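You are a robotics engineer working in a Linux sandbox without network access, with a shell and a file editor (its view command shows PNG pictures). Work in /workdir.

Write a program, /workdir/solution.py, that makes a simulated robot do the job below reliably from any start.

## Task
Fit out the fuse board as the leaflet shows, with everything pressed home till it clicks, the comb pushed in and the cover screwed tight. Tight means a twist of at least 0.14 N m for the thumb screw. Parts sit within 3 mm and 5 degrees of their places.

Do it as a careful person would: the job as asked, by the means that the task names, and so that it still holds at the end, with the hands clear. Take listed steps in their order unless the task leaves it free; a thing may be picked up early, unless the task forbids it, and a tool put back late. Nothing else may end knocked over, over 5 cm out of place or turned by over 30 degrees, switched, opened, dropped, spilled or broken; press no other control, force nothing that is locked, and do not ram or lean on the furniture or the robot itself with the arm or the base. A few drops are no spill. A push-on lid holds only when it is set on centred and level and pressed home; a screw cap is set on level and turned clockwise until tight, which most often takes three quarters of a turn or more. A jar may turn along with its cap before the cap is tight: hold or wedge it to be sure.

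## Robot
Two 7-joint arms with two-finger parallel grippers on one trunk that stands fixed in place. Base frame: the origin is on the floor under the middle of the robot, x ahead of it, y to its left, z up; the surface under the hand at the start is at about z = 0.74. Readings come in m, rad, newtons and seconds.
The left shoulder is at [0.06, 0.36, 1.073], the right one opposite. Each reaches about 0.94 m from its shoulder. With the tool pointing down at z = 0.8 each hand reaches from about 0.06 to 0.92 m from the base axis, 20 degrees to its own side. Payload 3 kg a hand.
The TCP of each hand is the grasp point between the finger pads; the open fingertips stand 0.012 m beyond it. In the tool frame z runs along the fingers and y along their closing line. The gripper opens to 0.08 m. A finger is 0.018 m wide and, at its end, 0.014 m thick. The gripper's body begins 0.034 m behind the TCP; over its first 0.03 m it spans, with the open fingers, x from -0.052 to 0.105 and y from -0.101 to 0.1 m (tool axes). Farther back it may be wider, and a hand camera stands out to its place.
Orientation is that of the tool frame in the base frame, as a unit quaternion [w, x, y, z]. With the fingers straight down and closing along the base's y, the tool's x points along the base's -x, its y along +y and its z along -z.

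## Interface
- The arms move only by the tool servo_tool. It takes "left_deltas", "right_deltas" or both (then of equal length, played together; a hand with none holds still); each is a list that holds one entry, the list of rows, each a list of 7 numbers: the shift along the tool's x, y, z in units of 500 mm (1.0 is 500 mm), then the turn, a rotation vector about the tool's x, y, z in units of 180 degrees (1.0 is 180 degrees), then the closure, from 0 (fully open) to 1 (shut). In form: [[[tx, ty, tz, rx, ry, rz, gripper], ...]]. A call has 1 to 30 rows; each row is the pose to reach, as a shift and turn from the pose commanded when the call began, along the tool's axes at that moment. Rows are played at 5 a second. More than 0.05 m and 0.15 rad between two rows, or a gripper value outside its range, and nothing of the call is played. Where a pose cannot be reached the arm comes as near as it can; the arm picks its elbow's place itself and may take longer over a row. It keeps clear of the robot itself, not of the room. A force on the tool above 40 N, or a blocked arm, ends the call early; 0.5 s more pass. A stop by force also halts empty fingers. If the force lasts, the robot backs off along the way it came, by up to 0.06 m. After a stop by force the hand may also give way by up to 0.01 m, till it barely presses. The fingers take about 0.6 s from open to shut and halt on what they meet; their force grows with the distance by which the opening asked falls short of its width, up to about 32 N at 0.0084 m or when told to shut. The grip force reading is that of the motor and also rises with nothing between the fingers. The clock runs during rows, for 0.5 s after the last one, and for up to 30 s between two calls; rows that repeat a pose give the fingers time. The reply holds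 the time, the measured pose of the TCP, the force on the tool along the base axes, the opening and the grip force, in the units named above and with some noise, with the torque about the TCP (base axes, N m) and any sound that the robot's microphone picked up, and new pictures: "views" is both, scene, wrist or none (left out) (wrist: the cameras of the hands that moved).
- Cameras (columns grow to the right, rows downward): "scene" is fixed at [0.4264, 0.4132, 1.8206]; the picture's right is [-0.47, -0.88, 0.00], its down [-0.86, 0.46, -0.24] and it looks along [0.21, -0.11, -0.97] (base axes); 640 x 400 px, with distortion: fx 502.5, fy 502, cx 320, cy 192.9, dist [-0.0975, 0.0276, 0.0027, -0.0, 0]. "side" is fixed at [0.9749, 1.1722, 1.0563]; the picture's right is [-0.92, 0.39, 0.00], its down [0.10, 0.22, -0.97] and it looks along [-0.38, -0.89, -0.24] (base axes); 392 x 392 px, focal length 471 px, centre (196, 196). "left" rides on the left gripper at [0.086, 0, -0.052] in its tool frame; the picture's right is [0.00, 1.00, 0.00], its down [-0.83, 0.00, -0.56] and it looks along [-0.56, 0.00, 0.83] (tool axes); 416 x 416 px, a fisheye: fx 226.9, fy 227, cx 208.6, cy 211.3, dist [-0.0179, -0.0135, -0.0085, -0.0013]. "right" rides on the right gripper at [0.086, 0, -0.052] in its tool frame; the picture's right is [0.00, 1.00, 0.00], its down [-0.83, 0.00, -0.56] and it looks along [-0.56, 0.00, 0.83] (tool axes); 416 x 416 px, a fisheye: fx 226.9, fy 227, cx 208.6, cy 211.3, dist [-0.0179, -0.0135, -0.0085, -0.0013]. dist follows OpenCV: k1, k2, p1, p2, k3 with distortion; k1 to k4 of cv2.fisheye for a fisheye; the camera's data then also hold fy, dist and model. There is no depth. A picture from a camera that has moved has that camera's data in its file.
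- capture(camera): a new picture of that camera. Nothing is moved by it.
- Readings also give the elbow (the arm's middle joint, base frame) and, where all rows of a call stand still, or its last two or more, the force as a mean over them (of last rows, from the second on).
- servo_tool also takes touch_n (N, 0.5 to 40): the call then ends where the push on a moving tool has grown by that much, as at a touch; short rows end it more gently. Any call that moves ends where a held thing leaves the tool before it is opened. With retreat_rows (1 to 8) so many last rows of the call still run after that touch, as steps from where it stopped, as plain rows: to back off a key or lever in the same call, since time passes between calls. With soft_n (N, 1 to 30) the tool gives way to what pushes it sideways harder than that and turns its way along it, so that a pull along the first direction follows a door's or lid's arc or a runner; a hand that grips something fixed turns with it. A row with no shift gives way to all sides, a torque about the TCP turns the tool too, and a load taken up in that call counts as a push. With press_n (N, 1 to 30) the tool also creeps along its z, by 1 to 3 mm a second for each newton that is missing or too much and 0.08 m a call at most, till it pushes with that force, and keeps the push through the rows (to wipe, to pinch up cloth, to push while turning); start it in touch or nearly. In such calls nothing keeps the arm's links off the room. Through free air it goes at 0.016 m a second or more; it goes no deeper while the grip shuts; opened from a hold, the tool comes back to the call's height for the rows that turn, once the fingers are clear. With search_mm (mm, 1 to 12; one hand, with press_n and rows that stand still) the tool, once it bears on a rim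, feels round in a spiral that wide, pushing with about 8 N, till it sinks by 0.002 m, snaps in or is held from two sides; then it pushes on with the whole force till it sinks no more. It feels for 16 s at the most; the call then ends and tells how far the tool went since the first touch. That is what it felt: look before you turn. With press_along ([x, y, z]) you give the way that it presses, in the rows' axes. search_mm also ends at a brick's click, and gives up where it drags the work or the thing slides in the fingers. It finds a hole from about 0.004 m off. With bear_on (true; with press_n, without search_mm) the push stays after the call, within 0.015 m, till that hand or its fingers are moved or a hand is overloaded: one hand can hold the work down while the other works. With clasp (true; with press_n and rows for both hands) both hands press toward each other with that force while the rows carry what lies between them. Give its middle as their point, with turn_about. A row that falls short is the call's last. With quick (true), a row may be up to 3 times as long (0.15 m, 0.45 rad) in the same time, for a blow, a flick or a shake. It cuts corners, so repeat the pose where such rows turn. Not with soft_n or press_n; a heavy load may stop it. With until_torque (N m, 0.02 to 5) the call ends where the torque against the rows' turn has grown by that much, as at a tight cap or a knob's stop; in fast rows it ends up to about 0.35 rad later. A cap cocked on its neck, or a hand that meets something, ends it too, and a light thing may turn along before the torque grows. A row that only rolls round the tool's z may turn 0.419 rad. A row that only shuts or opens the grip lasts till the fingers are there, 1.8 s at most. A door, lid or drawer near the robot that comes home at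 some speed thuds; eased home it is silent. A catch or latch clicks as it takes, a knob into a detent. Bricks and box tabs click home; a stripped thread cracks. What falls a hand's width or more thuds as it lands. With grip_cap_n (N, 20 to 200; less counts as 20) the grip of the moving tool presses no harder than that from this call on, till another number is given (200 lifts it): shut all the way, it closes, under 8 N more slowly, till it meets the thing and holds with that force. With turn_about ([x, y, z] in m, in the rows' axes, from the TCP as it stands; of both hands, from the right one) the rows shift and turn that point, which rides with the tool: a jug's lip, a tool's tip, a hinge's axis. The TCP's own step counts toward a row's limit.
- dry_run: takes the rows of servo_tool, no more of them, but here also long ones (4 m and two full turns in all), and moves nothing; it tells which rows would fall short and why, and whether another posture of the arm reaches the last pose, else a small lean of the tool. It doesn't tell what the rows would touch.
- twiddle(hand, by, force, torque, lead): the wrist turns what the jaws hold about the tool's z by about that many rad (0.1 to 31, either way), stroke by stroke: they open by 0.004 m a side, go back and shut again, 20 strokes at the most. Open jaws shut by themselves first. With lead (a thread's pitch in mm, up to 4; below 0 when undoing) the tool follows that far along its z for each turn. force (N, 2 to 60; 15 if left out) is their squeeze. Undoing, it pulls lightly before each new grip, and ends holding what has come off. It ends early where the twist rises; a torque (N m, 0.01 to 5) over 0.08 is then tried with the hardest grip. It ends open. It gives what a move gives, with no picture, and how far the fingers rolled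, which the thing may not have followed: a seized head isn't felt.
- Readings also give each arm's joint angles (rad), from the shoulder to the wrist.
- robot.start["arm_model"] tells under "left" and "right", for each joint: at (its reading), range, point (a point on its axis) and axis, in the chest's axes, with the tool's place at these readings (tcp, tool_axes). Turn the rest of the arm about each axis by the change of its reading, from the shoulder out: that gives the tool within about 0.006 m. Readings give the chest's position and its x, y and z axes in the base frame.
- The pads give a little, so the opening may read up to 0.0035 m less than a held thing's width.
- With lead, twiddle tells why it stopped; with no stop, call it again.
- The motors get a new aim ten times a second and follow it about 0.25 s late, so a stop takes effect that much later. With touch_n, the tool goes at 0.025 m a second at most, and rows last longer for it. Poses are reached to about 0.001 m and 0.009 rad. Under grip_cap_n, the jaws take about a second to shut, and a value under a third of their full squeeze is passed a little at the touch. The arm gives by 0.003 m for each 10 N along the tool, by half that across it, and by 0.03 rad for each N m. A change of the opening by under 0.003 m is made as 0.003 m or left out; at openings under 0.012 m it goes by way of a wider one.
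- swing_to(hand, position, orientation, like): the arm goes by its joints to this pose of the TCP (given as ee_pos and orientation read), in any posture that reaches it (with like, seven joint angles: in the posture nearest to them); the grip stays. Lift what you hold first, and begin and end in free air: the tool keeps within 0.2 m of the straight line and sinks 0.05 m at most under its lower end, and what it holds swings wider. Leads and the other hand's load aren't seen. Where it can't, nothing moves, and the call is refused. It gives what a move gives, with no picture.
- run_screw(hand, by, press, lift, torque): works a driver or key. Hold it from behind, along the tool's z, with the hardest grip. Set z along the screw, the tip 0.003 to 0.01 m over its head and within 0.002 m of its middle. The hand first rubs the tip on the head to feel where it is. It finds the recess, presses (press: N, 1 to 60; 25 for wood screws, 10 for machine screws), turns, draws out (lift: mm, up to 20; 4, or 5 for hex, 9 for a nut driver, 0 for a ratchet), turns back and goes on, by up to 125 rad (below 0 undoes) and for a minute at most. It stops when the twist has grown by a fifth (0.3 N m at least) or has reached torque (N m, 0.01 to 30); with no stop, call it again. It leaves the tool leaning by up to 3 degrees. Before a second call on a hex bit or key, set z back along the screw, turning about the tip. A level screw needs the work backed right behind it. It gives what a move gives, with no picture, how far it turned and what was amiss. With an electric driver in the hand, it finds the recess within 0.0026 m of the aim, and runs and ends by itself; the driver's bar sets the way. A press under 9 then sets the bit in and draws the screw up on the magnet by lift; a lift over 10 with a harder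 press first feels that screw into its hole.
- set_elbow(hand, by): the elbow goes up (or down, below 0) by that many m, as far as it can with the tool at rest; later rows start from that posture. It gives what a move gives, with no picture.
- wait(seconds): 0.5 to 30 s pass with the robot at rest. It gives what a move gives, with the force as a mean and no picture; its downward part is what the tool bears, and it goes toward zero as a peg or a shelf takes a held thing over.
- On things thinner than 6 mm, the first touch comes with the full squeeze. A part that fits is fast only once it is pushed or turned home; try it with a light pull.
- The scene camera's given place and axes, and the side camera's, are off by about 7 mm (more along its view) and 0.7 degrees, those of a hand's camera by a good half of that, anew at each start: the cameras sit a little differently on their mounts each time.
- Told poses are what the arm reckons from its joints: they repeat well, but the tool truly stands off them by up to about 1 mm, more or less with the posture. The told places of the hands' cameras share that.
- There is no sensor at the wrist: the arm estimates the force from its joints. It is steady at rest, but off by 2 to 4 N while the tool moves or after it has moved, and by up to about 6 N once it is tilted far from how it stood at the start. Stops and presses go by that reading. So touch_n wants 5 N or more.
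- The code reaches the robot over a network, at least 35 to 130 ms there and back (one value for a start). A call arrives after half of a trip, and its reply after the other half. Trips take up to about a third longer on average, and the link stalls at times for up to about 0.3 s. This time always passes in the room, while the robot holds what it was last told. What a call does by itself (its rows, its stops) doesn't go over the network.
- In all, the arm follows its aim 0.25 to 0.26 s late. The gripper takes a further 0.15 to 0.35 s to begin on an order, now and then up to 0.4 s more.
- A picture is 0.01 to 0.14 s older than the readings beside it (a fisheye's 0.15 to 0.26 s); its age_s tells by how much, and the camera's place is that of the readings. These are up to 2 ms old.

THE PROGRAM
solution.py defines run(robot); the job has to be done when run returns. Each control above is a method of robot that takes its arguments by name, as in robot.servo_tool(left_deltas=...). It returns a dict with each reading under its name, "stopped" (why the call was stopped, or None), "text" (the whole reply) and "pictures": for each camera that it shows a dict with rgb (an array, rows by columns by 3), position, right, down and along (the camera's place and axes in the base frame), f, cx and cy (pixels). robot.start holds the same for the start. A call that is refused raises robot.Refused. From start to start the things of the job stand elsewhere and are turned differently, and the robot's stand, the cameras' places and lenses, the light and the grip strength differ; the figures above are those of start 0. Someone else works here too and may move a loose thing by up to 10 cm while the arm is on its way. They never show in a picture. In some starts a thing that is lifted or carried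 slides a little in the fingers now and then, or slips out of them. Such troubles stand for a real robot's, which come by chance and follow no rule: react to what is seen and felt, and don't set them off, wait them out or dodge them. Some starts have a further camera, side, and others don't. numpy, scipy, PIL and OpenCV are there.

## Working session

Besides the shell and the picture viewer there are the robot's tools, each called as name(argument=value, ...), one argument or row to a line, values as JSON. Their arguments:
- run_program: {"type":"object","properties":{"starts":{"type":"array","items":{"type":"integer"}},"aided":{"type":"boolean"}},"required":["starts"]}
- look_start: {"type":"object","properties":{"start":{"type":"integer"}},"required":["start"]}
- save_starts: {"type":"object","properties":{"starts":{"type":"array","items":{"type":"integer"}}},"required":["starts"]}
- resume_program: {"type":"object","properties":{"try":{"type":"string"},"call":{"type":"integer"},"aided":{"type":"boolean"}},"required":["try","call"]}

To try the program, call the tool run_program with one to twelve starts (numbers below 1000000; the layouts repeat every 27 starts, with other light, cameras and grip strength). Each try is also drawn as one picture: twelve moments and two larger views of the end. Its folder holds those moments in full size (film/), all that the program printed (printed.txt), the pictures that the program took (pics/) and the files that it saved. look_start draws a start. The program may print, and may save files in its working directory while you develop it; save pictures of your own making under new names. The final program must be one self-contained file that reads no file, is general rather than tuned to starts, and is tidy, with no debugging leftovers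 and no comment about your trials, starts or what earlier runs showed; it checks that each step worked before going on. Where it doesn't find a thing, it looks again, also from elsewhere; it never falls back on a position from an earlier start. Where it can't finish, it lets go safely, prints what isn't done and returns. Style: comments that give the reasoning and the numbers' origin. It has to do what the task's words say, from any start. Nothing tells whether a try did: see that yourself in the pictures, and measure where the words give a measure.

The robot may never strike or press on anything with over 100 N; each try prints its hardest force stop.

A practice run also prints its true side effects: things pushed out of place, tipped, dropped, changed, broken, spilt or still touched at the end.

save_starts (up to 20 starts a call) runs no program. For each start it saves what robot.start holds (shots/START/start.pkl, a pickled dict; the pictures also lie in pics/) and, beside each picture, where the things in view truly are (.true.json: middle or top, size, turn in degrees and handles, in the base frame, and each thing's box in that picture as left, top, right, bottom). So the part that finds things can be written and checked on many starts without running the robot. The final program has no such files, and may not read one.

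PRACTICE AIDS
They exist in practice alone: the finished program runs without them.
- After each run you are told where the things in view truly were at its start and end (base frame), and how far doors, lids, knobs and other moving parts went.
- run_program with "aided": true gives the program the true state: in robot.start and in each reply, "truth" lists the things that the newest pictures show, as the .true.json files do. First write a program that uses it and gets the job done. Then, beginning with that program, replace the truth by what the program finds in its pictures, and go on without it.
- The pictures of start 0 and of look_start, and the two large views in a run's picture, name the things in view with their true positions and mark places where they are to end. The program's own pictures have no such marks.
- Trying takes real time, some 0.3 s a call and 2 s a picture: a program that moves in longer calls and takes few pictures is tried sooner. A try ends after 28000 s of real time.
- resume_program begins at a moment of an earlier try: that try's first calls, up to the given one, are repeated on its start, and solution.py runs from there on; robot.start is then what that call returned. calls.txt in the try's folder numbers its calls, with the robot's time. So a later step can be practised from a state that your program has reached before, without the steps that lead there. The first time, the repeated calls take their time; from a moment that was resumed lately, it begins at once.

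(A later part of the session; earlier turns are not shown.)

```bash
cd /workdir && cat src/65_kit.py; cat dev/m7.py; cat dev/m6.py; cat dev/mk.py; cat dev/m1.py
```

```text
# --------------------------------------------------------------------------------------
# The parts: where they go, and where they can be held.
# --------------------------------------------------------------------------------------

# Points all over a finger's pad, in the tool frame.
PAD = np.array([(x, 0, z) for x in np.linspace(-7.5, 7.5, 6) for z in np.linspace(-6.5, 10.5, 9)]) * MM
HALF_TURNS = [spin(), spin(z=np.pi), spin(y=np.pi), spin(x=np.pi)]


def shift_mm(x=0.0, y=0.0, z=0.0):
    return shift(x * MM, y * MM, z * MM)


def tipped(angle, edge):
    """Tips a part toward the box's front by this many degrees, about its foot's edge at this y."""
    return shift_mm(y=edge) @ spin(x=angle * DEG) @ shift_mm(y=-edge)


class Faces:
    """Two opposite faces of a part, across an axis: those of a block, given in millimetres."""

    def __init__(self, axis, *extents, turn=0.0, cost=0.0):
        self.low, self.high = np.transpose(extents) * MM
        self.frame, self.cost = spin(z=turn), cost
        self.closing = self.frame[:3, axis]
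        self.width = self.high[axis] - self.low[axis]
        middle, half = (self.low + self.high) / 2, (self.high - self.low) / 2
        # Places for the TCP: dense near the borders, where the depth of the grip is decided.
        outward = [np.r_[0, h / 3, h * 0.6, h + np.array([-8, -5, -2, 1, 3.5, 6.5, 8.5]) * MM].clip(0) for h in half]
        offsets = [np.unique(np.round(np.r_[-d, d] / (0.5 * MM))) * 0.5 * MM for d in outward]
        offsets[axis] = [0]
        self.points = apply(self.frame, middle + np.array(list(itertools.product(*offsets))))

    def axes(self, ahead, side, lean):
        """The axes of a tool that closes on the faces and is leant from the direction nearest to `ahead`."""
        along, closing = unit(ahead - (ahead @ self.closing) * self.closing), side * self.closing
        return np.c_[np.cross(closing, along), closing, along] @ spin(y=lean)[:3, :3]

    def costs(self, axes, shape):
        """For a tool with these axes at each of the places: low if much of its pad is on the faces,
        and if its fingers stay clear of what stands out beyond them, like a flange."""
        pad = (self.points[:, None] + PAD @ axes.T) @ self.frame[:3, :3]
        contact = ((pad > self.low) & (pad < self.high)).all(2).mean(1)
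        beyond = abs((shape.points - self.points[0]) @ self.closing) - self.width / 2
        points = (shape.points[(beyond > 0.7 * MM) & (beyond < 30 * MM)] - self.points[:, None]) @ axes
        clearance = np.maximum(abs(points[..., 0]) - 9 * MM, points[..., 2] - 12 * MM).min(1, initial=1)
        costs = 3 * (1 - np.sqrt(contact)) + 4 * (contact < 0.15) + np.maximum(0, 3 * MM - clearance) / (2 * MM)
        return np.where((contact > 0.1) & (clearance > 0.8 * MM), costs, np.inf)


class Thing:
    loose = False  # whether it may be taken out of the way
    lies = FACES[:1]  # the ways in which it can lie on a flat top

    def __init__(self, name, shape):
        self.name, self.shape = name, shape
        self.pose = None  # in the base frame; None while it is not known
        self.guess = None  # while it is lost: the pose at which to look for it first
        self.not_at = []  # places where it was looked for in vain

    def middle(self):
        return apply(self.guess if self.pose is None else self.pose, self.shape.middle)

    def lose(self, why):
        """Forgets the pose, and gives the Setback to raise."""
        self.guess, self.pose, self.not_at = self.pose, None, []
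        return Setback(f"the {self.name} {why}")


class Part(Thing):
    """A thing to be fitted. `seat` is its place in the box; lengths here are in millimetres."""

    loose = True
    lies = FACES
    slants = slants(90)  # the ways in which it can lean on something
    turns = HALF_TURNS[:1]  # about its middle, that leave it the same
    keyed = True  # whether its turn about the vertical matters
    clicks = True
    resting = 0, 0, 1.5  # from its seat, where it stays when it is put in but not yet pushed home
    leeway = 2.5, 2.5, 2.5  # around the way from there to the seat
    askew = 5  # degrees by which it may seem to be off there
    entries = [(0, spin())]  # cost and pose, counted from there, where it may be let go
    poise = 5  # that high above, it is still clear of all that it could catch on
    aside = 0  # it comes down that far to the right, clear of its neighbour
    rests = [(0, spin())]  # cost and turn of each way to set it down from which it can be fitted
    lendable = True  # whether there is room on it for both hands

    def __init__(self, name, kind, shape, box, seat, faces):
        super().__init__(name, shape)
        self.kind, self.box, self.seat, self.faces = kind, box, shift_mm(*seat), faces
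        middle = shift(z=shape.middle[2])
        self.twins = [middle @ turn @ inverse(middle) for turn in self.turns]
        self.home = False
        self.drags = 0  # since it was last gripped
        self.stopovers = 0  # how often it has been set down on its way
        self.tried = []  # tool poses at which it could not be gripped or put down

    def place(self):
        """Where it rests in the box, in the base frame."""
        return self.box.pose @ self.seat @ shift_mm(*self.resting)

    def offset(self):
        """The part's pose in the frame of its seat, for the twin that fits best."""
        T = inverse(self.box.pose @ self.seat) @ self.pose
        return max((T @ twin for twin in self.twins), key=np.trace)

    def is_in_place(self):
        offset, half = self.offset(), np.array(self.resting) / 2
        straight = np.arccos(min(offset[2, 2], 1)) < self.askew * DEG and (not self.keyed or abs(heading(offset)) < self.askew * DEG)
        way_off = (apply(offset, self.shape.middle) - self.shape.middle) / MM
        return straight and (abs(way_off - half) < abs(half) + self.leeway).all()

    def failures(self, tool):
        """How often things went wrong with the tool at about this pose."""
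        return sum(distance < self.shape.radius + 0.01 and angle < 15 * DEG
                   for distance, angle in (apart(T, tool) for T in self.tried))

    def join_box(self):
        """The part is home: from now on it is a piece of the box, and helps to measure it."""
        box = self.box
        box.shape = Shape(box.shape.solids + [shifted(s, self.seat[:3, 3]) for s in self.shape.solids], 4)
        self.home, self.pose, self.guess = True, None, None


# `thumb` is how the fingertips press a part: the height, the tool's turn, and the opening.

class Bar(Part):
    turns = HALF_TURNS[:2]
    thumb = 22.5, 90, 36
    # Upright, the hand's body often meets the leaflet. A bar that is let go tipped by less
    # than 28 degrees falls back onto its foot.
    entries = [(angle / 7, tipped(angle, -6)) for angle in (0, 6, 11, 16, 20)]

    def __init__(self, name, colour, box, x):
        faces = [Faces(1, span(0, 85), span(0, 12), (0, 15)), Faces(2, span(0, 80), span(0, 8.2), (0, 22.5))]
        super().__init__(name, name, bar_shape(colour), box, (x, 66, 4), faces)


class Plate(Part):
    turns = HALF_TURNS
    clicks = False
    resting, leeway = (0, 0, 0), (2.5, 2.5, 12)
    thumb = 25.5, 90, 16
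    poise = 28
    # Held by its ends, it goes in until the fingertips are just above the wall.
    entries = [(height / 20, shift_mm(z=height)) for height in (0.5, 8, 11, 14)]

    def __init__(self, name, box, x):
        faces = [Faces(axis, span(0, 64), span(0, 11), (0, 25.5)) for axis in range(3)]
        super().__init__(name, "plate", plate_shape(), box, (x, 93.5, 8.5), faces)


class Breaker(Part):
    thumb = 49.3, 0, 51
    poise, aside = 7.5, 3

    def __init__(self, name, colour, box, first, ways=1):
        xs = span(0, ways * PITCH - 0.35)
        faces = [Faces(1, xs, span(0, 44.85), (49.3, 67.4)), Faces(0, xs, span(0, 82), (5.5, 49.3), cost=1),
                 Faces(0, xs, span(0, 44.85), (30, 67.4), cost=1)]
        faces += [Faces(2, xs, span(side * 31.7, 18.6), (0, 49.3), cost=1) for side in SIDES]
        seat = way(first + (ways - 1) / 2), 0, 5.8
        super().__init__(name, (colour, ways), breaker_shape(colour, ways), box, seat, faces)


class Comb(Part):
    turns = HALF_TURNS[::2]
    lies = FACES + [spin(x=-35 * DEG), spin(x=-145 * DEG)]  # the last two: on the tips of its pins
    clicks = False
    # It is laid on the ribs where a finger still fits between its spine and the breakers.
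    resting = 0, -22.5, 0
    entries = [(angle / 10, shift_mm(z=0.3) @ tipped(angle, -10.1)) for angle in (5, 10, 15)]

    def __init__(self, box):
        faces = [Faces(axis, span(0, 123.5), (-10.1, -2.4), (0, 16)) for axis in (1, 2)]
        super().__init__("comb", "comb", comb_shape(), box, (way(7), -38.6, 25.4), faces)


class Cover(Part):
    lies, slants = FACES[:1], slants(700)[:36]  # it is too flat to turn over: up to 26 degrees
    clicks = lendable = False
    resting, poise = (0, 0, 0), 33

    def __init__(self, box):
        faces = [Faces(0, span(side * 118.85, 11.7), span(0, 42), (31, 47)) for side in SIDES]
        super().__init__("cover", "cover", cover_shape(), box, (0, 0, 33.5), faces)


class Plug(Part):
    turns = HALF_TURNS[:2]
    thumb = 17, 0, 10
    resting, poise, aside = (0, 0, 1), 7, 3

    def __init__(self, name, box, number):
        xs = span(0, 17.1)
        faces = [Faces(1, xs, span(0, 44.5), (7, 17)), Faces(1, xs, span(0, 51.6), (0, 17), cost=1),
                 Faces(0, xs, span(0, 44.5), (0, 17), cost=0.5), Faces(2, xs, span(0, 44.5), (0, 17))]
        super().__init__(name, "plug", plug_shape(), box, (way(number), 0, 59.5), faces)


class Screw(Part):
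    turns = [spin(z=k * np.pi / 3) for k in range(6)]
    lies = FACES[:3]  # the knob outweighs the shank, so on its side it lies level
    keyed = clicks = lendable = False
    resting, poise = (0, 0, 4.2), 14  # on the start of its thread, which is six turns of 0.7 mm long
    leeway, askew = (5, 5, 4), 25  # only the knob shows, and at that height it can only be in its hole
    # It cannot be stood up on the bench, so a stopover only gives it another place and heading.
    rests = [(5 + abs(angle - 90) / 25, spin(x=angle * DEG) @ turn) for turn in turns for angle in (60, 90, 112)]

    def __init__(self, name, box, corner):
        faces = [Faces(0, span(0, 19.8), span(0, 14), (18.8, 30.4), turn=k * np.pi / 6) for k in range(6)]
        super().__init__(name, "screw", screw_shape(), box, (*corner, 49.4), faces)
        self.turned = 0  # rad, in its thread


def leaflet_order(box):
    """The parts in the order of the leaflet's ten steps."""
    singles = enumerate(("yellow", "blue", "grey", "grey", "red", "green"), 5)
    return [Bar("neutral bar", "blue", box, -52), Bar("earth bar", "green", box, 52),
            Plate("left entry plate", box, -50), Plate("right entry plate", box, 50),
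            Breaker("main switch", "red", box, 1, 2), Breaker("residual current switch", "blue", box, 3, 2),
            *(Breaker(f"{colour} breaker {number}", colour, box, number) for number, colour in singles),
            Comb(box), Cover(box),
            *(Plug(f"blanking plug {number}", box, number) for number in (11, 12)),
            *(Screw(f"thumb screw {number}", box, corner) for number, corner in enumerate(CORNERS, 1))]
def setup(job):
    arm=job.arm; tw=arm.twiddle; robot=job.robot; count=[0]
    S=job.parts[16:20]; P=sorted((s.pose for s in S),key=lambda T:-T[1,3])
    for s,T in zip(S,[P[1],P[0],P[2],P[3]]): s.pose=T
    easiest=job.easiest; job.easiest=lambda alike: easiest(alike[:1])
    def truth(tag):
        r=robot.capture(camera='left'); L=[t for t in r.get('truth',[]) if 'screw' in t['name']]
        L.sort(key=lambda t:np.linalg.norm(np.array(t.get('centre',t.get('top')))[:2]-arm.pose[:2,3]))
        note('TRUE',tag,L[:1] or [t['name'] for t in r.get('truth',[])], [t['yaw'] for t in r.get('truth',[]) if 'box' in t['name']])
    def level(): job.descend(shift(z=BENCH+0.0824-arm.pose[2,3])@arm.pose)
    def stroke(by,read=False):
        arm.grip(0); P=arm.pose
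        if read:
            ts=[]
            for k in range(1,11):
                r=robot.servo_tool(left_deltas=[[[0,0,0,0,0,by/10/np.pi,1.0]]*2]); arm.read(r); ts.append(r['left_ft_torque'][2])
            note('TQ shut',np.round(ts,2).tolist(),f"mean {np.mean(ts[2:]):.3f} grip {r['left_finger_force']}")
        else: arm.follow([P@spin(z=by)])
        arm.release(); arm.follow([P])
        if read:
            ts=[]
            for k in range(1,9):
                r=robot.servo_tool(left_deltas=[[[0,0,0,0,0,by/10/np.pi,arm.closure]]*2]); arm.read(r); ts.append(r['left_ft_torque'][2])
            note('TQ open',np.round(ts,2).tolist(),f'mean {np.mean(ts):.3f}'); arm.follow([P])
        truth(f'stroke {by}')
    def raw(**k):
        r=robot.twiddle(hand='left',lead=0.7,**k); arm.read(r); arm.set_opening(arm.opening); truth(str(k)); return r
    def twiddle(by,torque,pitch):
        count[0]+=1; truth('start')
        tot=0
        while tot<33: tot+=raw(by=min(25,34-tot),torque=0.2)['fingers rolled']; level()
        for F in (15,15,15,15,15,15): raw(by=0.8,force=F,torque=0.2); level()
        for _ in range(4): stroke(0.5)
        stroke(1.0,True); stroke(1.0); raw(by=3,torque=0.2); level(); raw(by=3,torque=0.4,force=60)
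        raise KeyboardInterrupt
        return 38,True
    arm.twiddle=twiddle
def setup(job):
    global STEPS; STEPS=40
    def tighten(screw): note('skip tighten')
    if SKIP: job.tighten=tighten
    seed=int(abs(np.array(job.robot.start['left_ee_pos'])@[1e4,1e5,1e6]))+SALT
    rng=np.random.default_rng(seed)
    todo=set(rng.permutation(list(GROUP))[:COUNT].tolist()); note('GROUP',sorted(todo))
    job.last=max(todo) if CUT else 99
    early={k for k in sorted(todo) if rng.uniform()<EARLY}
    arm=job.arm; follow=arm.follow; step=job.step
    def stepping(part):
        if job.parts.index(part)>job.last: raise KeyboardInterrupt
        step(part)
    job.step=stepping
    def dropping(poses,*a,**k):
        part=job.held
        if part and job.parts.index(part) in todo and len(poses)>3:
            lifting=poses[-1][2,3]-arm.pose[2,3]>0.05 and np.linalg.norm((poses[-1]-arm.pose)[:2,3])<0.16 and apart(poses[-1],arm.pose)[1]<0.01
            if lifting and job.parts.index(part) not in early: return follow(poses,*a,**k)
            todo.discard(job.parts.index(part))
            share=rng.uniform(0.5,1.1) if lifting else rng.uniform(0.15,1.3)
            way=list(poses[:int(len(poses)*min(share,1))]) or [arm.pose]
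            servo=job.robot.servo_tool
            def opening(left_deltas):
                rows=left_deltas[0]
                if len(rows)<20 or rows[-1]==rows[-2]:
                    rows=rows+[list(rows[-1])]
                    for row in rows[-3:]: row[6]=max(0,1-(arm.opening+0.012)/0.08)
                return servo(left_deltas=[rows])
            job.robot.servo_tool=opening
            try: follow(way)
            finally: del job.robot.servo_tool
            note('DROP',part.name,'lift' if lifting else 'carry',box=mm(inverse(job.box.pose)@arm.pose@job.in_hand)[:3].round())
            arm.grip(0); raise Setback('dropped')
        return follow(poses,*a,**k)
    arm.follow=dropping
SKIP=True; EARLY=0.3
GROUP=range(12,20); COUNT=6; CUT=True; SALT=0
import sys,glob,base64,zlib,pickle
# mk.py main.py [run_start state]
txt=''.join(open(f).read() for f in sorted(glob.glob('src/[1-8]*.py')))+open('dev/dbg.py').read()
st=''
if len(sys.argv)>2:
    d=glob.glob(f'runs/{sys.argv[2]}*')[0]; raw=open(f'{d}/state_{sys.argv[3]}.pkl','rb').read(); st=base64.b64encode(zlib.compress(raw)).decode()
    n=pickle.loads(raw)['n']; calls=open(f'{d}/calls.txt').read().split('\n'); print(d,'state at',n,[c for c in calls if c and abs(int(c.split()[0])-n)<2])
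txt+=f'STATE={st!r}\n'+open(sys.argv[1]).read()
open('solution.py','w').write(txt); compile(txt,'s','exec')
def setup(job): pass
```

```bash
cd /workdir && cat src/70_scene.py; cat dev/dbg.py; cat dev/lg.sh dev/ev.sh
```

```text
# --------------------------------------------------------------------------------------
# What is known about the bench, and how the left hand gets about in it and looks at it.
# --------------------------------------------------------------------------------------

FULL = BENCH + 82 * MM  # the top of the full box; of the things as they are laid out, only the leaflet is higher
COVER_TOP = 64.5 * MM  # above the bench, once the cover is on
OVER_LEAFLET = BENCH + 0.33
# Merits: a thing in plain view has 1.2 to 1.6 at its true pose, one in shade or before its own
# colour 0.7 and more. On its wrong side it may reach 1.3, and at a wrong place 0.5.
SURE, LIKELY, FOUND = 1.4, 1.15, 0.6
GRIPPED = (0.01, 0.0003, 0.01, 0.01, 0.2, 0.01)  # a held part can only slide and turn between the pads
LENT = (0.01, 0.002, 0.01, 0.015, 0.2, 0.015)  # seen from the other arm, the errors of both add to that
DROOPING = (0.01, 0.001, 0.01, 0.04, 0.2, 0.02)
UNMOVED = (0.0005, 1, 0.0005, 1, 0.01, 1)
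COMPASS = np.array([spin(z=k * np.pi / 8)[:3, 0] for k in range(16)])
LEVELS = 20  # voxels of 4 mm, up to the top of the full box


class Scene:
    def __init__(self, robot):
        self.robot = robot
        self.arm, self.helper = Arm(robot, "left"), Arm(robot, "right")
        self.camera = Camera(robot.start["pictures"]["left"])
        self.box, self.leaflet = Thing("box", box_shape()), Thing("leaflet", leaflet_shape())
        self.rack = Thing("rack", rack_shape())
        self.parts = leaflet_order(self.box)
        self.bench = None
        self.reserved = []  # (shape, pose) of the hand where it needs room, which is to be kept free
        self.held = None  # the part in the hand
        self.in_hand = None  # and its pose in the tool frame
        self.lent = self.in_helper = None  # the same for the right hand
        self.stalls = 0  # how often the part has not gone in since it was last gripped; after two, it is set down
        self.chance = np.random.default_rng(0)  # so that a second look comes from other sides

    def known(self, *without):
        return [t for t in (self.box, self.leaflet, self.rack, *self.parts)
                if t.pose is not None and t not in (self.held, self.lent, *without)]

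    def solids(self, *without):
        return [(t.shape, t.pose) for t in self.known(*without)]

    def missing(self):
        return [p for p in self.parts if p.pose is None and not p.home]

    def is_covered(self):
        return any(p.home for p in self.parts if isinstance(p, Cover))

    # Getting about

    def body(self, tool):
        """The hand, and what it holds, as (shape, pose)."""
        hand = hand_shape(round(self.arm.opening / MM)), tool
        return [hand] + ([(self.held.shape, tool @ self.in_hand)] if self.held else [])

    def cruise(self):
        """A height that clears all but the leaflet. A part that has fallen may lie on top of the others."""
        tops = [apply(T, shape.corners)[:, 2].max() for shape, T in self.solids(self.leaflet)]
        return max([FULL] + tops + [FULL + p.shape.radius for p in self.missing() if p.guess is not None]) + 13 * MM

    def above(self, tool, level=None):
        """The tool raised or lowered so that all that moves with it is just above the things, or a level.
        A held part gets the room to droop by 6 degrees."""
        hand, *load = (apply(T, shape.corners) for shape, T in self.body(tool))
        lows = [hand[:, 2]] + [c[:, 2] - 0.1 * np.linalg.norm(c[:, :2] - tool[:2, 3], axis=1) for c in load]
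        return shift(z=(level or self.cruise()) - min(map(min, lows))) @ tool

    def is_free(self, tool, relief):
        return all(relief.headroom(shape, T[:3, :3], T[None, :3, 3])[0] > 2 * MM for shape, T in self.body(tool))

    def rise(self, level=None):
        """Goes up to above the things. Where there is room, a held part is drawn in from the bench's
        edge on the way: if it should fall, it has to stay on the bench."""
        way, top = [self.arm.pose], self.above(self.arm.pose, level)[2, 3]
        relief = Relief(self.solids(), 10 * MM) if self.held else None
        while (left := top - way[-1][2, 3]) > 3 * MM:
            T = way[-1]
            if self.held:
                aside = [X for X in (shift(*step) @ T for step in 25 * MM * COMPASS) if self.is_free(X, relief)]
                T = max([T] + aside, key=lambda X: min(self.bench.margin(apply(X @ self.in_hand, self.held.shape.middle)), 0.12))
            way.append(shift(z=min(left, 16 * MM)) @ T)
        if way[1:]:
            self.arm.follow(way[1:])

    def travel(self, goal):
        """Goes to a pose above the things, bending the way round the leaflet where needed."""
        route = [max(T, self.above(T), key=lambda X: X[2, 3]) for T in self.arm.route(goal)[:-1]] + [goal]
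        wide, narrow = (Relief(self.solids(), gap) for gap in (12 * MM, 1 * MM))
        if not self.is_free(goal, narrow):
            raise NoWay("the hand has no room at a pose")
        bulge = np.sqrt(np.sin(np.pi * np.arange(1, len(route) + 1) / len(route)).clip(0))
        away = -self.leaflet.pose[:3, 1] if self.leaflet.pose is not None else UP
        for relief, detour in itertools.product((wide, narrow), (0, 0.03, 0.06, 0.1, 0.15)):
            way = [shift(*(share * detour * away)) @ T for share, T in zip(bulge, route)]
            if all(self.is_free(T, relief) for T in way[:-1]):
                return self.arm.move(*way)
        raise NoWay("there is no free way")

    def descend(self, goal, force=8):
        """Goes to a pose among the things, feeling its way. Returns how far it stayed short."""
        stopped = self.arm.follow([goal], touch_n=force)
        if stopped and "changed by as much" not in stopped:
            raise Setback(stopped)
        return np.linalg.norm(goal[:3, 3] - self.arm.pose[:3, 3])

    # Looking

    def look(self):
        """A picture from where the hand is. It also shows whether a held part has slid."""
        picture = self.robot.capture(camera="left")["pictures"]["left"]
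        hand = [(hand_shape(round(self.arm.opening / MM), False), self.arm.pose)]
        if self.held:
            self.check_hold(View(self.camera, picture, hand))
        return View(self.camera, picture, hand + self.body(self.arm.pose)[1:])

    def look_from(self, tools, count=99):
        """Pictures from so many of the poses as can be reached."""
        views = []
        for tool in tools:
            if len(views) < count:
                with contextlib.suppress(NoWay):
                    self.travel(max(tool, self.above(tool), key=lambda T: T[2, 3]))
                    views.append(self.look())
        return views

    def viewpoint(self, point, height, turn):
        """A tool pose above a point, drawn in to where the arm is at ease."""
        shoulder = self.arm.points[0, :2]
        bearing = np.arctan2(*(point[:2] - shoulder)[::-1])
        radius = np.clip(np.linalg.norm(point[:2] - shoulder), 0.37, 0.76)
        return shift(*shoulder, BENCH + height) @ spin(z=bearing) @ shift(x=radius) @ spin(z=turn) @ DOWN

    def overview(self, turn):
        """Pictures of all that the left arm can reach, from above the leaflet's top."""
        stops = (0.45, 30), (0.7, 22), (0.7, 0), (0.45, 0), (0.45, -30), (0.45, -55), (0.7, -45), (0.7, -22)
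        points = [self.arm.points[0] + spin(z=bearing * DEG)[:3, 0] * radius for radius, bearing in stops]
        return self.look_from([self.viewpoint(point, 0.34, turn) for point in points])

    def look_round(self, point):
        """Pictures of a place from four sides; from higher up where the leaflet is in the way."""
        views = []
        for turn in (np.array([-135, -45, 45, 135]) + self.chance.uniform(-10, 10, 4)) * DEG:
            # The camera looks ahead of the fingers, so the hand stands back a little.
            views += self.look_from([self.viewpoint(point, height, turn) @ shift(x=back) for height, back in
                                     ((0.16, 0.04), (0.16, 0), (0.24, 0.04), (0.24, 0), (0.34, 0))], 1)
        return views

    def look_at_box(self):
        """Measures the box from over each end, or else from the sides."""
        stops = (100, 90), (-100, 90), (0, 0), (0, 180)
        self.measure(self.box, self.look_from(
            [self.box.pose @ shift_mm(x, -10, 130) @ spin(z=turn * DEG) @ DOWN for x, turn in stops], 2))

    def measure(self, thing, views):
        """Refines a thing's pose by new pictures. If they do not show it there, it is lost."""
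        search = Search(views, self.solids(thing))
        if thing is self.box and not search.nearest(thing.shape, thing.pose):
            return  # the camera looks away from it
        merit, T = search.relocate(thing.shape, thing.pose)
        note("measure", thing.name, merit=merit, edges=search.edge_support(thing.shape, T), moved=mm(inverse(thing.pose) @ T))
        snap(views, thing.shape, T, self.solids(thing))
        # Someone may have moved it between the pictures, so the newest one has to show it by itself.
        search.layers = search.layers[-1:]
        note("newest", merit=search.merit(thing.shape, T), edges=search.edge_support(thing.shape, T), sees=len(search.nearest(thing.shape, T)))
        # The box fills the picture, so its colours fit even when it has been moved: edges decide.
        if merit < FOUND or search.nearest(thing.shape, T) and (
                search.edge_support(thing.shape, T) < 0.27 if thing is self.box else search.merit(thing.shape, T) < 0.8 * FOUND):
            raise thing.lose("is not where it was")
        thing.pose = T

    def find_held(self, search, shape, tool, expected, slack):
        """The pose of a shape between the pads of the hand at `tool`, and whether it has slid there."""
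        def change(T, other):
            return np.divide(apart(inverse(T) @ tool, inverse(other) @ tool), (MM, DEG))

        views, large = [layer.view for layer in search.layers], shape.radius > 0.1
        found = [fit(shape, expected, views, search.known, np.minimum(slack, UNMOVED), tool)]
        if search.edge_support(shape, found[0]) < 0.62:
            # A small part turns about the line through the pads; a large one also droops from them.
            turns = itertools.product(range(-12, 13, 4), range(-10, 11, 5), [0], (0, 5)) if large else \
                itertools.product([0], range(-30, 31, 10), (-5, 0, 5), (0, 6))
            for droop, turn, x, z in turns:
                T = tool @ shift_mm(x, 0, z) @ spin(x=droop * DEG, y=turn * DEG) @ inverse(tool) @ expected
                T = fit(shape, T, views, search.known, DROOPING if large else slack, tool, (12, 9, 6, 4, 3, 2, 1.5))
                if all((change(T, other) > (0.5, 0.5)).any() for other in found):
                    found.append(T)
        # One picture tells a small part's pose only to 3 mm and 4 degrees, so beyond that it has to fit
        # clearly better. Edges decide: by their colour, the black pads could pass for a knob.
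        moves = np.array([change(T, expected) for T in found])
        slid = (moves > (3, 4)).any(1)
        best = np.argmax(search.evidence(shape, found) - 0.005 * moves.sum(1) - (0 if large else 0.12 * slid))
        return found[best], slid[best]

    def check_hold(self, view):
        """Finds the held part between the fingers. If it has slid, the step has to be thought over."""
        part, tool = self.held, self.arm.pose
        search = Search([view], self.solids())
        T, slid = self.find_held(search, part.shape, tool, tool @ self.in_hand, GRIPPED)
        note("hold", part.name, gain=search.colour_gain(part.shape, T)[0], edges=search.edge_support(part.shape, T), moved=mm(inverse(tool) @ T @ inverse(self.in_hand)))
        snap([view], part.shape, T, search.known)
        # A true pose has a third of its edges at least, and its colours explain something.
        if search.edge_support(part.shape, T) + min(search.colour_gain(part.shape, T)[0], 0.1) < 0.27:
            if self.stalls < 2:
                self.stalls = 2
                raise Setback(f"the {part.name} does not lie in the fingers as it should")
        elif slid:
            self.in_hand = inverse(tool) @ T
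            raise Setback(f"the {part.name} has slid in the fingers")
        elif isinstance(part, Cover):
            # It fills the picture, so this is better than the pose from before the grip.
            self.in_hand = inverse(tool) @ T

    # Finding

    def on_bench(self, points):
        """Whether points are over the bench. The leaflet is left out, as it shows pictures of the parts."""
        local = apply(inverse(self.leaflet.pose), points)
        return (self.bench.margin(points) > 0) & ((local[..., 1] < 15 * MM) | (abs(local[..., 0]) > self.leaflet.shape.high[0]))

    def survey(self):
        """Finds the box, calibrates the camera on it, and then finds everything else."""
        box, leaflet = self.box, self.leaflet
        self.rise(OVER_LEAFLET)
        self.camera.error, views = np.eye(4), []
        for turn in (0, 90 * DEG, -60 * DEG):
            box.pose = leaflet.pose = None
            views += self.overview(turn)
            balance(self.camera, views)
            search = Search(views)
            search.set_region(np.array([0.7, 0.3]), 0.55, 0.27, 12 * MM)
            merits = []
            for thing in (box, leaflet):
                merit, thing.pose = search.find(thing.shape, thing.lies, lambda points: points[..., 0] > 0)
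                search.explain(thing.shape, thing.pose)
                merits.append(merit)
            note("survey", merits=np.round(merits, 2).tolist())
            if min(merits) > FOUND:
                break
        else:
            raise Setback("the box or the leaflet was not found")

        # x, y, z in the box's frame, the tool's turn, and its lean about its x and y.
        stops = ((0, -60, 340, 90, 0, 0), (100, -20, 150, 90, 0, 0), (-100, -20, 150, 90, 0, 0),
                 (0, -20, 130, 170, 0, 0), (0, -20, 130, 10, 0, 0),
                 (0, -30, 135, 90, 25, 0), (0, -30, 135, 90, -25, 0), (0, -60, 130, 90, 0, 25), (0, 0, 130, 90, 0, -20))
        close = self.look_from([box.pose @ shift_mm(x, y, z) @ spin(z=turn * DEG) @ DOWN @ spin(x=a * DEG, y=b * DEG)
                                for x, y, z, turn, a, b in stops])
        box.pose = calibrate(self.camera, box.shape, box.pose, close, self.solids(box))
        self.measure(box, close)
        search = Search(views + close, self.solids(leaflet))
        leaflet.pose = search.refine(leaflet.shape, leaflet.pose, LYING)
        search.explain(leaflet.shape, leaflet.pose)
        self.bench = Bench(search, box.pose)
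        self.find_standing(search)
        self.bench = Bench(search, box.pose)

    def find_standing(self, search):
        """Finds the parts that stand on the bench; large ones first, as they could hide small ones."""
        def order(part):
            return isinstance(part, Plug), part.shape.mark == PAINT["grey"], -np.prod(part.shape.high - part.shape.low)

        search.set_region(self.box.middle(), 0.52, 0.085, 4 * MM)
        merit, T = search.find(rack_shape(RACK_HOLES), FACES[:1], self.on_bench)
        note("found rack", merit=merit, at=mm(T))
        # These pictures are from far off, and each find is looked at again before it is gripped.
        if merit > FOUND / 2:
            self.rack.pose = T
            search.explain(rack_shape(RACK_HOLES), T)
            for screw, x in zip((p for p in self.parts if isinstance(p, Screw)), RACK_HOLES):
                screw.pose = T @ shift_mm(x, 0, 6)
        for part in sorted((p for p in self.parts if not isinstance(p, Screw)), key=order):
            merit, T = search.find(part.shape, FACES[:1], self.on_bench)
            note("found", part.name, merit=merit, at=mm(T))
            if merit > FOUND / 2:
                part.pose = T
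                search.explain(part.shape, T)

    def seek(self, search, thing, point):
        """The merit and the pose of a thing that may have fallen anyhow near this point."""
        def best():
            worths = search.worths(shape, found)
            # What is at rest neither hangs in the air nor is sunk into something.
            worths -= np.clip([(abs(search.gap(shape, T)) / MM - 2.5) / 25 for T in found], 0, 0.3)
            worths[0] += 0.08
            return worths.max(), found[worths.argmax()]

        def on_cover(points):
            local = abs(apply(inverse(self.box.pose), points)[..., :2])
            return (local < self.box.shape.high[:2]).all(-1) & (local[..., 1] > 28 * MM)

        shape, step = thing.shape, max(4 * MM, thing.shape.radius / 20)
        search.set_region(point, 0.22, 0.15, step)
        merit, T = search.find(shape, thing.lies, self.on_bench)
        if not thing.loose:
            return merit, T
        # Flat on the bench is the likeliest, and is measured best. It may also be about where it
        # was, or lie on something, or lean against it.
        found = [T, search.refine(shape, search.relocate(shape, thing.guess)[1], LOOSE)]
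        levels = round(LEVELS * 4 * MM / step)
        if best()[0] < SURE:
            found.append(search.find(shape, thing.lies, self.on_bench, levels, 12)[1])
        if best()[0] < LIKELY and self.is_covered() and self.box.pose is not None:
            search.set_region(self.box.middle(), 0.16, 0.06, 2.5 * MM, BENCH + COVER_TOP)
            found.append(search.find(shape, thing.lies, on_cover, 1, 40)[1])
        if best()[0] < LIKELY:
            search.set_region(apply(best()[1], shape.middle), shape.radius + 0.04, 0.15, step)
            found.append(search.find(shape, thing.slants, self.on_bench, levels, 12)[1])
        # On another side it may fill the same outline.
        T = best()[1]
        found += [search.refine(shape, T @ turn, LOOSE, (9, 6, 4, 3, 2, 1.5)) for turn in look_alikes(shape)
                  if len(thing.lies) > 1 or turn[2, 2] > 0]
        note("seek", thing.name, found=[(round(float(best()[0]), 2), mm(best()[1]).tolist())])
        return best()

    def review(self, point):
        """Looks round a point, checks the known things there, and seeks those that are missing."""
        views = self.look_round(point)
        keep(self, views, point)
        parts = [p for p in self.parts if not p.home and p is not self.held]
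        # Large things come first, as they hide and carry the small ones.
        for things in ([p for p in parts if isinstance(p, Cover)], [self.box], [p for p in parts if not isinstance(p, Cover)]):
            search = Search(views, self.solids(*things))
            # Nothing else looks like the box, and it has to be found even if it is half hidden.
            enough = 0.7 * FOUND if self.box in things else FOUND
            for thing in things:
                if thing.pose is not None and search.shows(thing.shape, thing.pose):
                    merit, thing.pose = search.relocate(thing.shape, thing.pose)
                    note("review", thing.name, merit=merit)
                    if merit < enough:
                        thing.lose("has been moved")
            for thing in things:
                if thing.pose is not None:
                    search.explain(thing.shape, thing.pose)
            for thing in things:
                if thing.pose is None and thing.guess is not None and np.linalg.norm((thing.middle() - point)[:2]) < 0.25:
                    merit, T = self.seek(search, thing, point)
                    snap(views, thing.shape, T, search.known, 4)
                    if merit > enough:
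                        thing.pose, thing.guess = T, None
                        search.explain(thing.shape, T)

    def find_again(self, thing):
        """Looks for a thing where it was last, and then all over the bench."""
        def untried(points):
            return np.all([self.on_bench(points)] + [np.linalg.norm(points[..., :2] - place[:2], axis=-1) > 0.08
                                                     for place in thing.not_at], 0)

        last = thing.guess
        if last is not None:
            self.review(thing.middle())
        if thing.pose is None:
            search = Search(self.overview(self.chance.uniform(-1.5, 1.5)), self.solids())
            search.set_region(self.bench.points.mean(0), 0.55, 0.1, max(4 * MM, thing.shape.radius / 20))
            levels = 3 if isinstance(thing, Screw) else 1  # it may stand in the rack
            thing.guess = search.find(thing.shape, thing.lies, untried, levels)[1]
            thing.not_at.append(thing.middle())
            self.review(thing.middle())
        if thing.pose is None:
            thing.guess = last
            raise Setback(f"the {thing.name} was not found")

# ---- development only
import pickle, time, traceback, base64, zlib, builtins
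np.set_printoptions(precision=1, suppress=True, linewidth=220)
class Dbg: robot=None; truth=[]; n=0; k=0; clock=0; log=None; t0=time.time(); snaps=True; part=''
def mm(T): return np.r_[T[:3,3]*1e3, turn_of(T)/DEG].round(1)
def out(line,show=False):
    if Dbg.log is None: Dbg.log=open('log.txt','w')
    Dbg.log.write(line+'\n'); Dbg.log.flush()
    if show: builtins.print(line)
def print(*a): Dbg.sb=getattr(Dbg,'sb',0)+1; out(f'#{Dbg.n} !! '+' '.join(map(str,a)).replace('Setback: the ','').replace('Setback: ','')[:900],a[0]=='END')
def note(*a,show=False,save=None,**k):
    out(f'#{Dbg.n} '+' '.join(map(str,a))+' '+' '.join(f'{n}={round(float(v),2) if isinstance(v,(float,np.floating)) else v}' for n,v in k.items()),show)
    if save: save_state(save,str(sum(p.home for p in save.parts)))
def snap(views,shape,T,others=(),count=1,k=2):
    for view in views[-count:]:
        im=cv2.resize(view.rgb[...,::-1].astype(np.uint8),None,fx=k,fy=k,interpolation=cv2.INTER_CUBIC)
        e=Edges(view,shape,T,others)
        if len(e.points):
            o,w,_=e.measure(T,2)
            for p,oo,ww in zip(view.camera.pixels(apply(inverse(view.pose)@T,e.points)),o,w):
                cv2.circle(im,tuple(int(x) for x in ((p+.5)*k-.5)*8),5,(0,255,0) if ww>.2 and abs(oo)<1 else (255,0,255),-1,cv2.LINE_AA,3)
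        Dbg.k+=1; cv2.imwrite(f'fit_{Dbg.n:04d}_{Dbg.k:03d}.jpg',im[::-1,::-1],[cv2.IMWRITE_JPEG_QUALITY,85])
def keep(job,views,point):
    st=state_of(job); st['views']=[dict(rgb=v.rgb.astype(np.uint8),told=v.told,tool=v.body[0][1],opening=job.arm.opening) for v in views]; st['point']=point; st['truth']=Dbg.truth
    pickle.dump(st,open(f'review_{Dbg.n:04d}.pkl','wb'))
class Spy:
    def __init__(s,robot): s.r=robot; s.start=robot.start; s.Refused=robot.Refused; Dbg.truth=robot.start.get('truth',[])
    def __getattr__(s,name):
        f=getattr(s.r,name)
        def call(**k):
            r=f(**k); Dbg.n+=1
            if r.get('pictures') and 'truth' in r: Dbg.truth=r['truth']
            if 'clock' in r:
                Dbg.clock=r['clock']
                side='right' if 'right_deltas' in k or k.get('hand')=='right' else 'left'
                extra=[l[:150] for l in r['text'].split('\n') if l and not l.startswith(('left_','right_','chest','left j','right j','clock','stops so far'))]
                extra=[l.replace('the force on the tool changed by as much as was asked','TOUCH')[:(36 if 'changed by' in l else 110)].replace('stopped in row','row').replace('(left hand)','') for l in extra]
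                out(f"   {Dbg.n} {name[:5]} {side[0]} t{r['clock']:.0f} {' '.join(f'{a}={b}' for a,b in k.items() if 'deltas' not in a and a not in ('press_along','hand','soft_n'))} p{np.array(r[side+'_ee_pos'])*1e3} f{np.array(r.get(side+'_mean force',r[side+'_force']))} o{r[side+'_opening']*1e3:.1f} j{np.array(r[side+'_joint angles'])[[2,4,6]]} {extra or ''}")
            return r
        return call
def state_of(job):
    return dict(start={k:v for k,v in job.robot.start.items() if k in ('arm_model','chest position','chest axes')},pic={k:v for k,v in job.robot.start['pictures']['left'].items() if k in ('f','fy','cx','cy','dist')},n=Dbg.n,err=job.camera.error,gain=job.camera.gain,bench=None if job.bench is None else dict(job.bench.__dict__),
      things=[(t.pose,t.guess,getattr(t,'home',None)) for t in (job.box,job.leaflet,job.rack,*job.parts)],closure=job.arm.closure,held=job.parts.index(job.held) if job.held else None,in_hand=job.in_hand,lent=job.parts.index(job.lent) if job.lent else None,in_helper=job.in_helper)
def save_state(job,name):
    pickle.dump(state_of(job),open(f'state_{name}.pkl','wb')); note('STATE',name,real=time.time()-Dbg.t0)
def load_state(job,st):
    Dbg.n=st['n']; job.camera.error=st['err']; job.camera.gain=st['gain']; job.arm.closure=st['closure']
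    job.bench=Bench.__new__(Bench); job.bench.__dict__.update(st['bench'])
    for t,(T,l,h) in zip((job.box,job.leaflet,job.rack,*job.parts),st['things']):
        t.pose,t.guess=T,(l if np.ndim(l)!=1 else shift(*(l-t.shape.middle)))
        if h: t.join_box()
    if st['held'] is not None: job.held,job.in_hand=job.parts[st['held']],st['in_hand']
def make_job(robot):
    spy=Spy(robot); st=pickle.loads(zlib.decompress(base64.b64decode(STATE))) if STATE else None
    if st: spy.start={**robot.start,**st['start'],'pictures':{'left':{**st['pic'],'rgb':np.zeros((416,416,3))}}}
    job=Job(spy)
    if st: load_state(job,st)
    return job
def run(robot):
    job=make_job(robot)
    try:
        setup(job); job.work(); job.stand_clear()
    except KeyboardInterrupt: print('END','cut OK',f'real {time.time()-Dbg.t0:.0f} setbacks',getattr(Dbg,'sb',0)); return
    except Exception: print(traceback.format_exc()[-900:].replace('\n',' | '))
    left=[p.name for p in job.parts if not p.home]
    print('END', left[:1], f'real {time.time()-Dbg.t0:.0f} setbacks',getattr(Dbg,'sb',0))
#!/bin/bash
# lg.sh run from to [all]
d=$(ls -d runs/$1* | head -1)
awk -v a=$2 -v b=$3 -v all=$4 '{n=$1; sub("#","",n); if (n+0>=a && n+0<=b && (all!="" || substr($0,1,1)=="#")) print}' $d/log.txt | sed -E 's/np\.float(64|32)\(([^)]*)\)/\2/g; s/array\(//g; s/ +/ /g; s/\[ /[/g; s/-?0\.([] ,])/0\1/g; s/merit=/m/; s/edges=/e/; s/moved=//' | cut -c1-${W:-170}
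#!/bin/bash
# ev.sh run from to : events only
W=400 dev/lg.sh $1 $2 $3 | grep -v -E "newest|twist|lent m|touch tool|confirm|measure|review |STATE|found [a-z]+ |^#[0-9]+ hold |HOME|gripped|pressed clicked=True|lowered proud=-?[01]\." | python3 -c "
import sys,re
for l in sys.stdin:
    l=l.strip()
    if ' seek ' in l:
        f=re.findall(r'\((-?[\d.]+), \[([^\]]*)\]',l); b=max(f,key=lambda x:float(x[0])) if f else ('','')
        l=l.split('found=')[0]+' '.join(x[0] for x in f)+' ['+b[1]+']'
    l=re.sub(r'(\d)\.\d\b(?=[ ,\]])',r'\1',l) if 'seek' not in l else re.sub(r'(\d\d)\.\d\b',r'\1',l)
    l=re.sub(r'(\d)\. ',r'\1 ',l).replace(' ,',',').replace(', ',' ').replace('blanking ','').replace('breaker','brk').replace('hold=','').replace(' None)',')')
    print(l[:${W:-120}])
"
```

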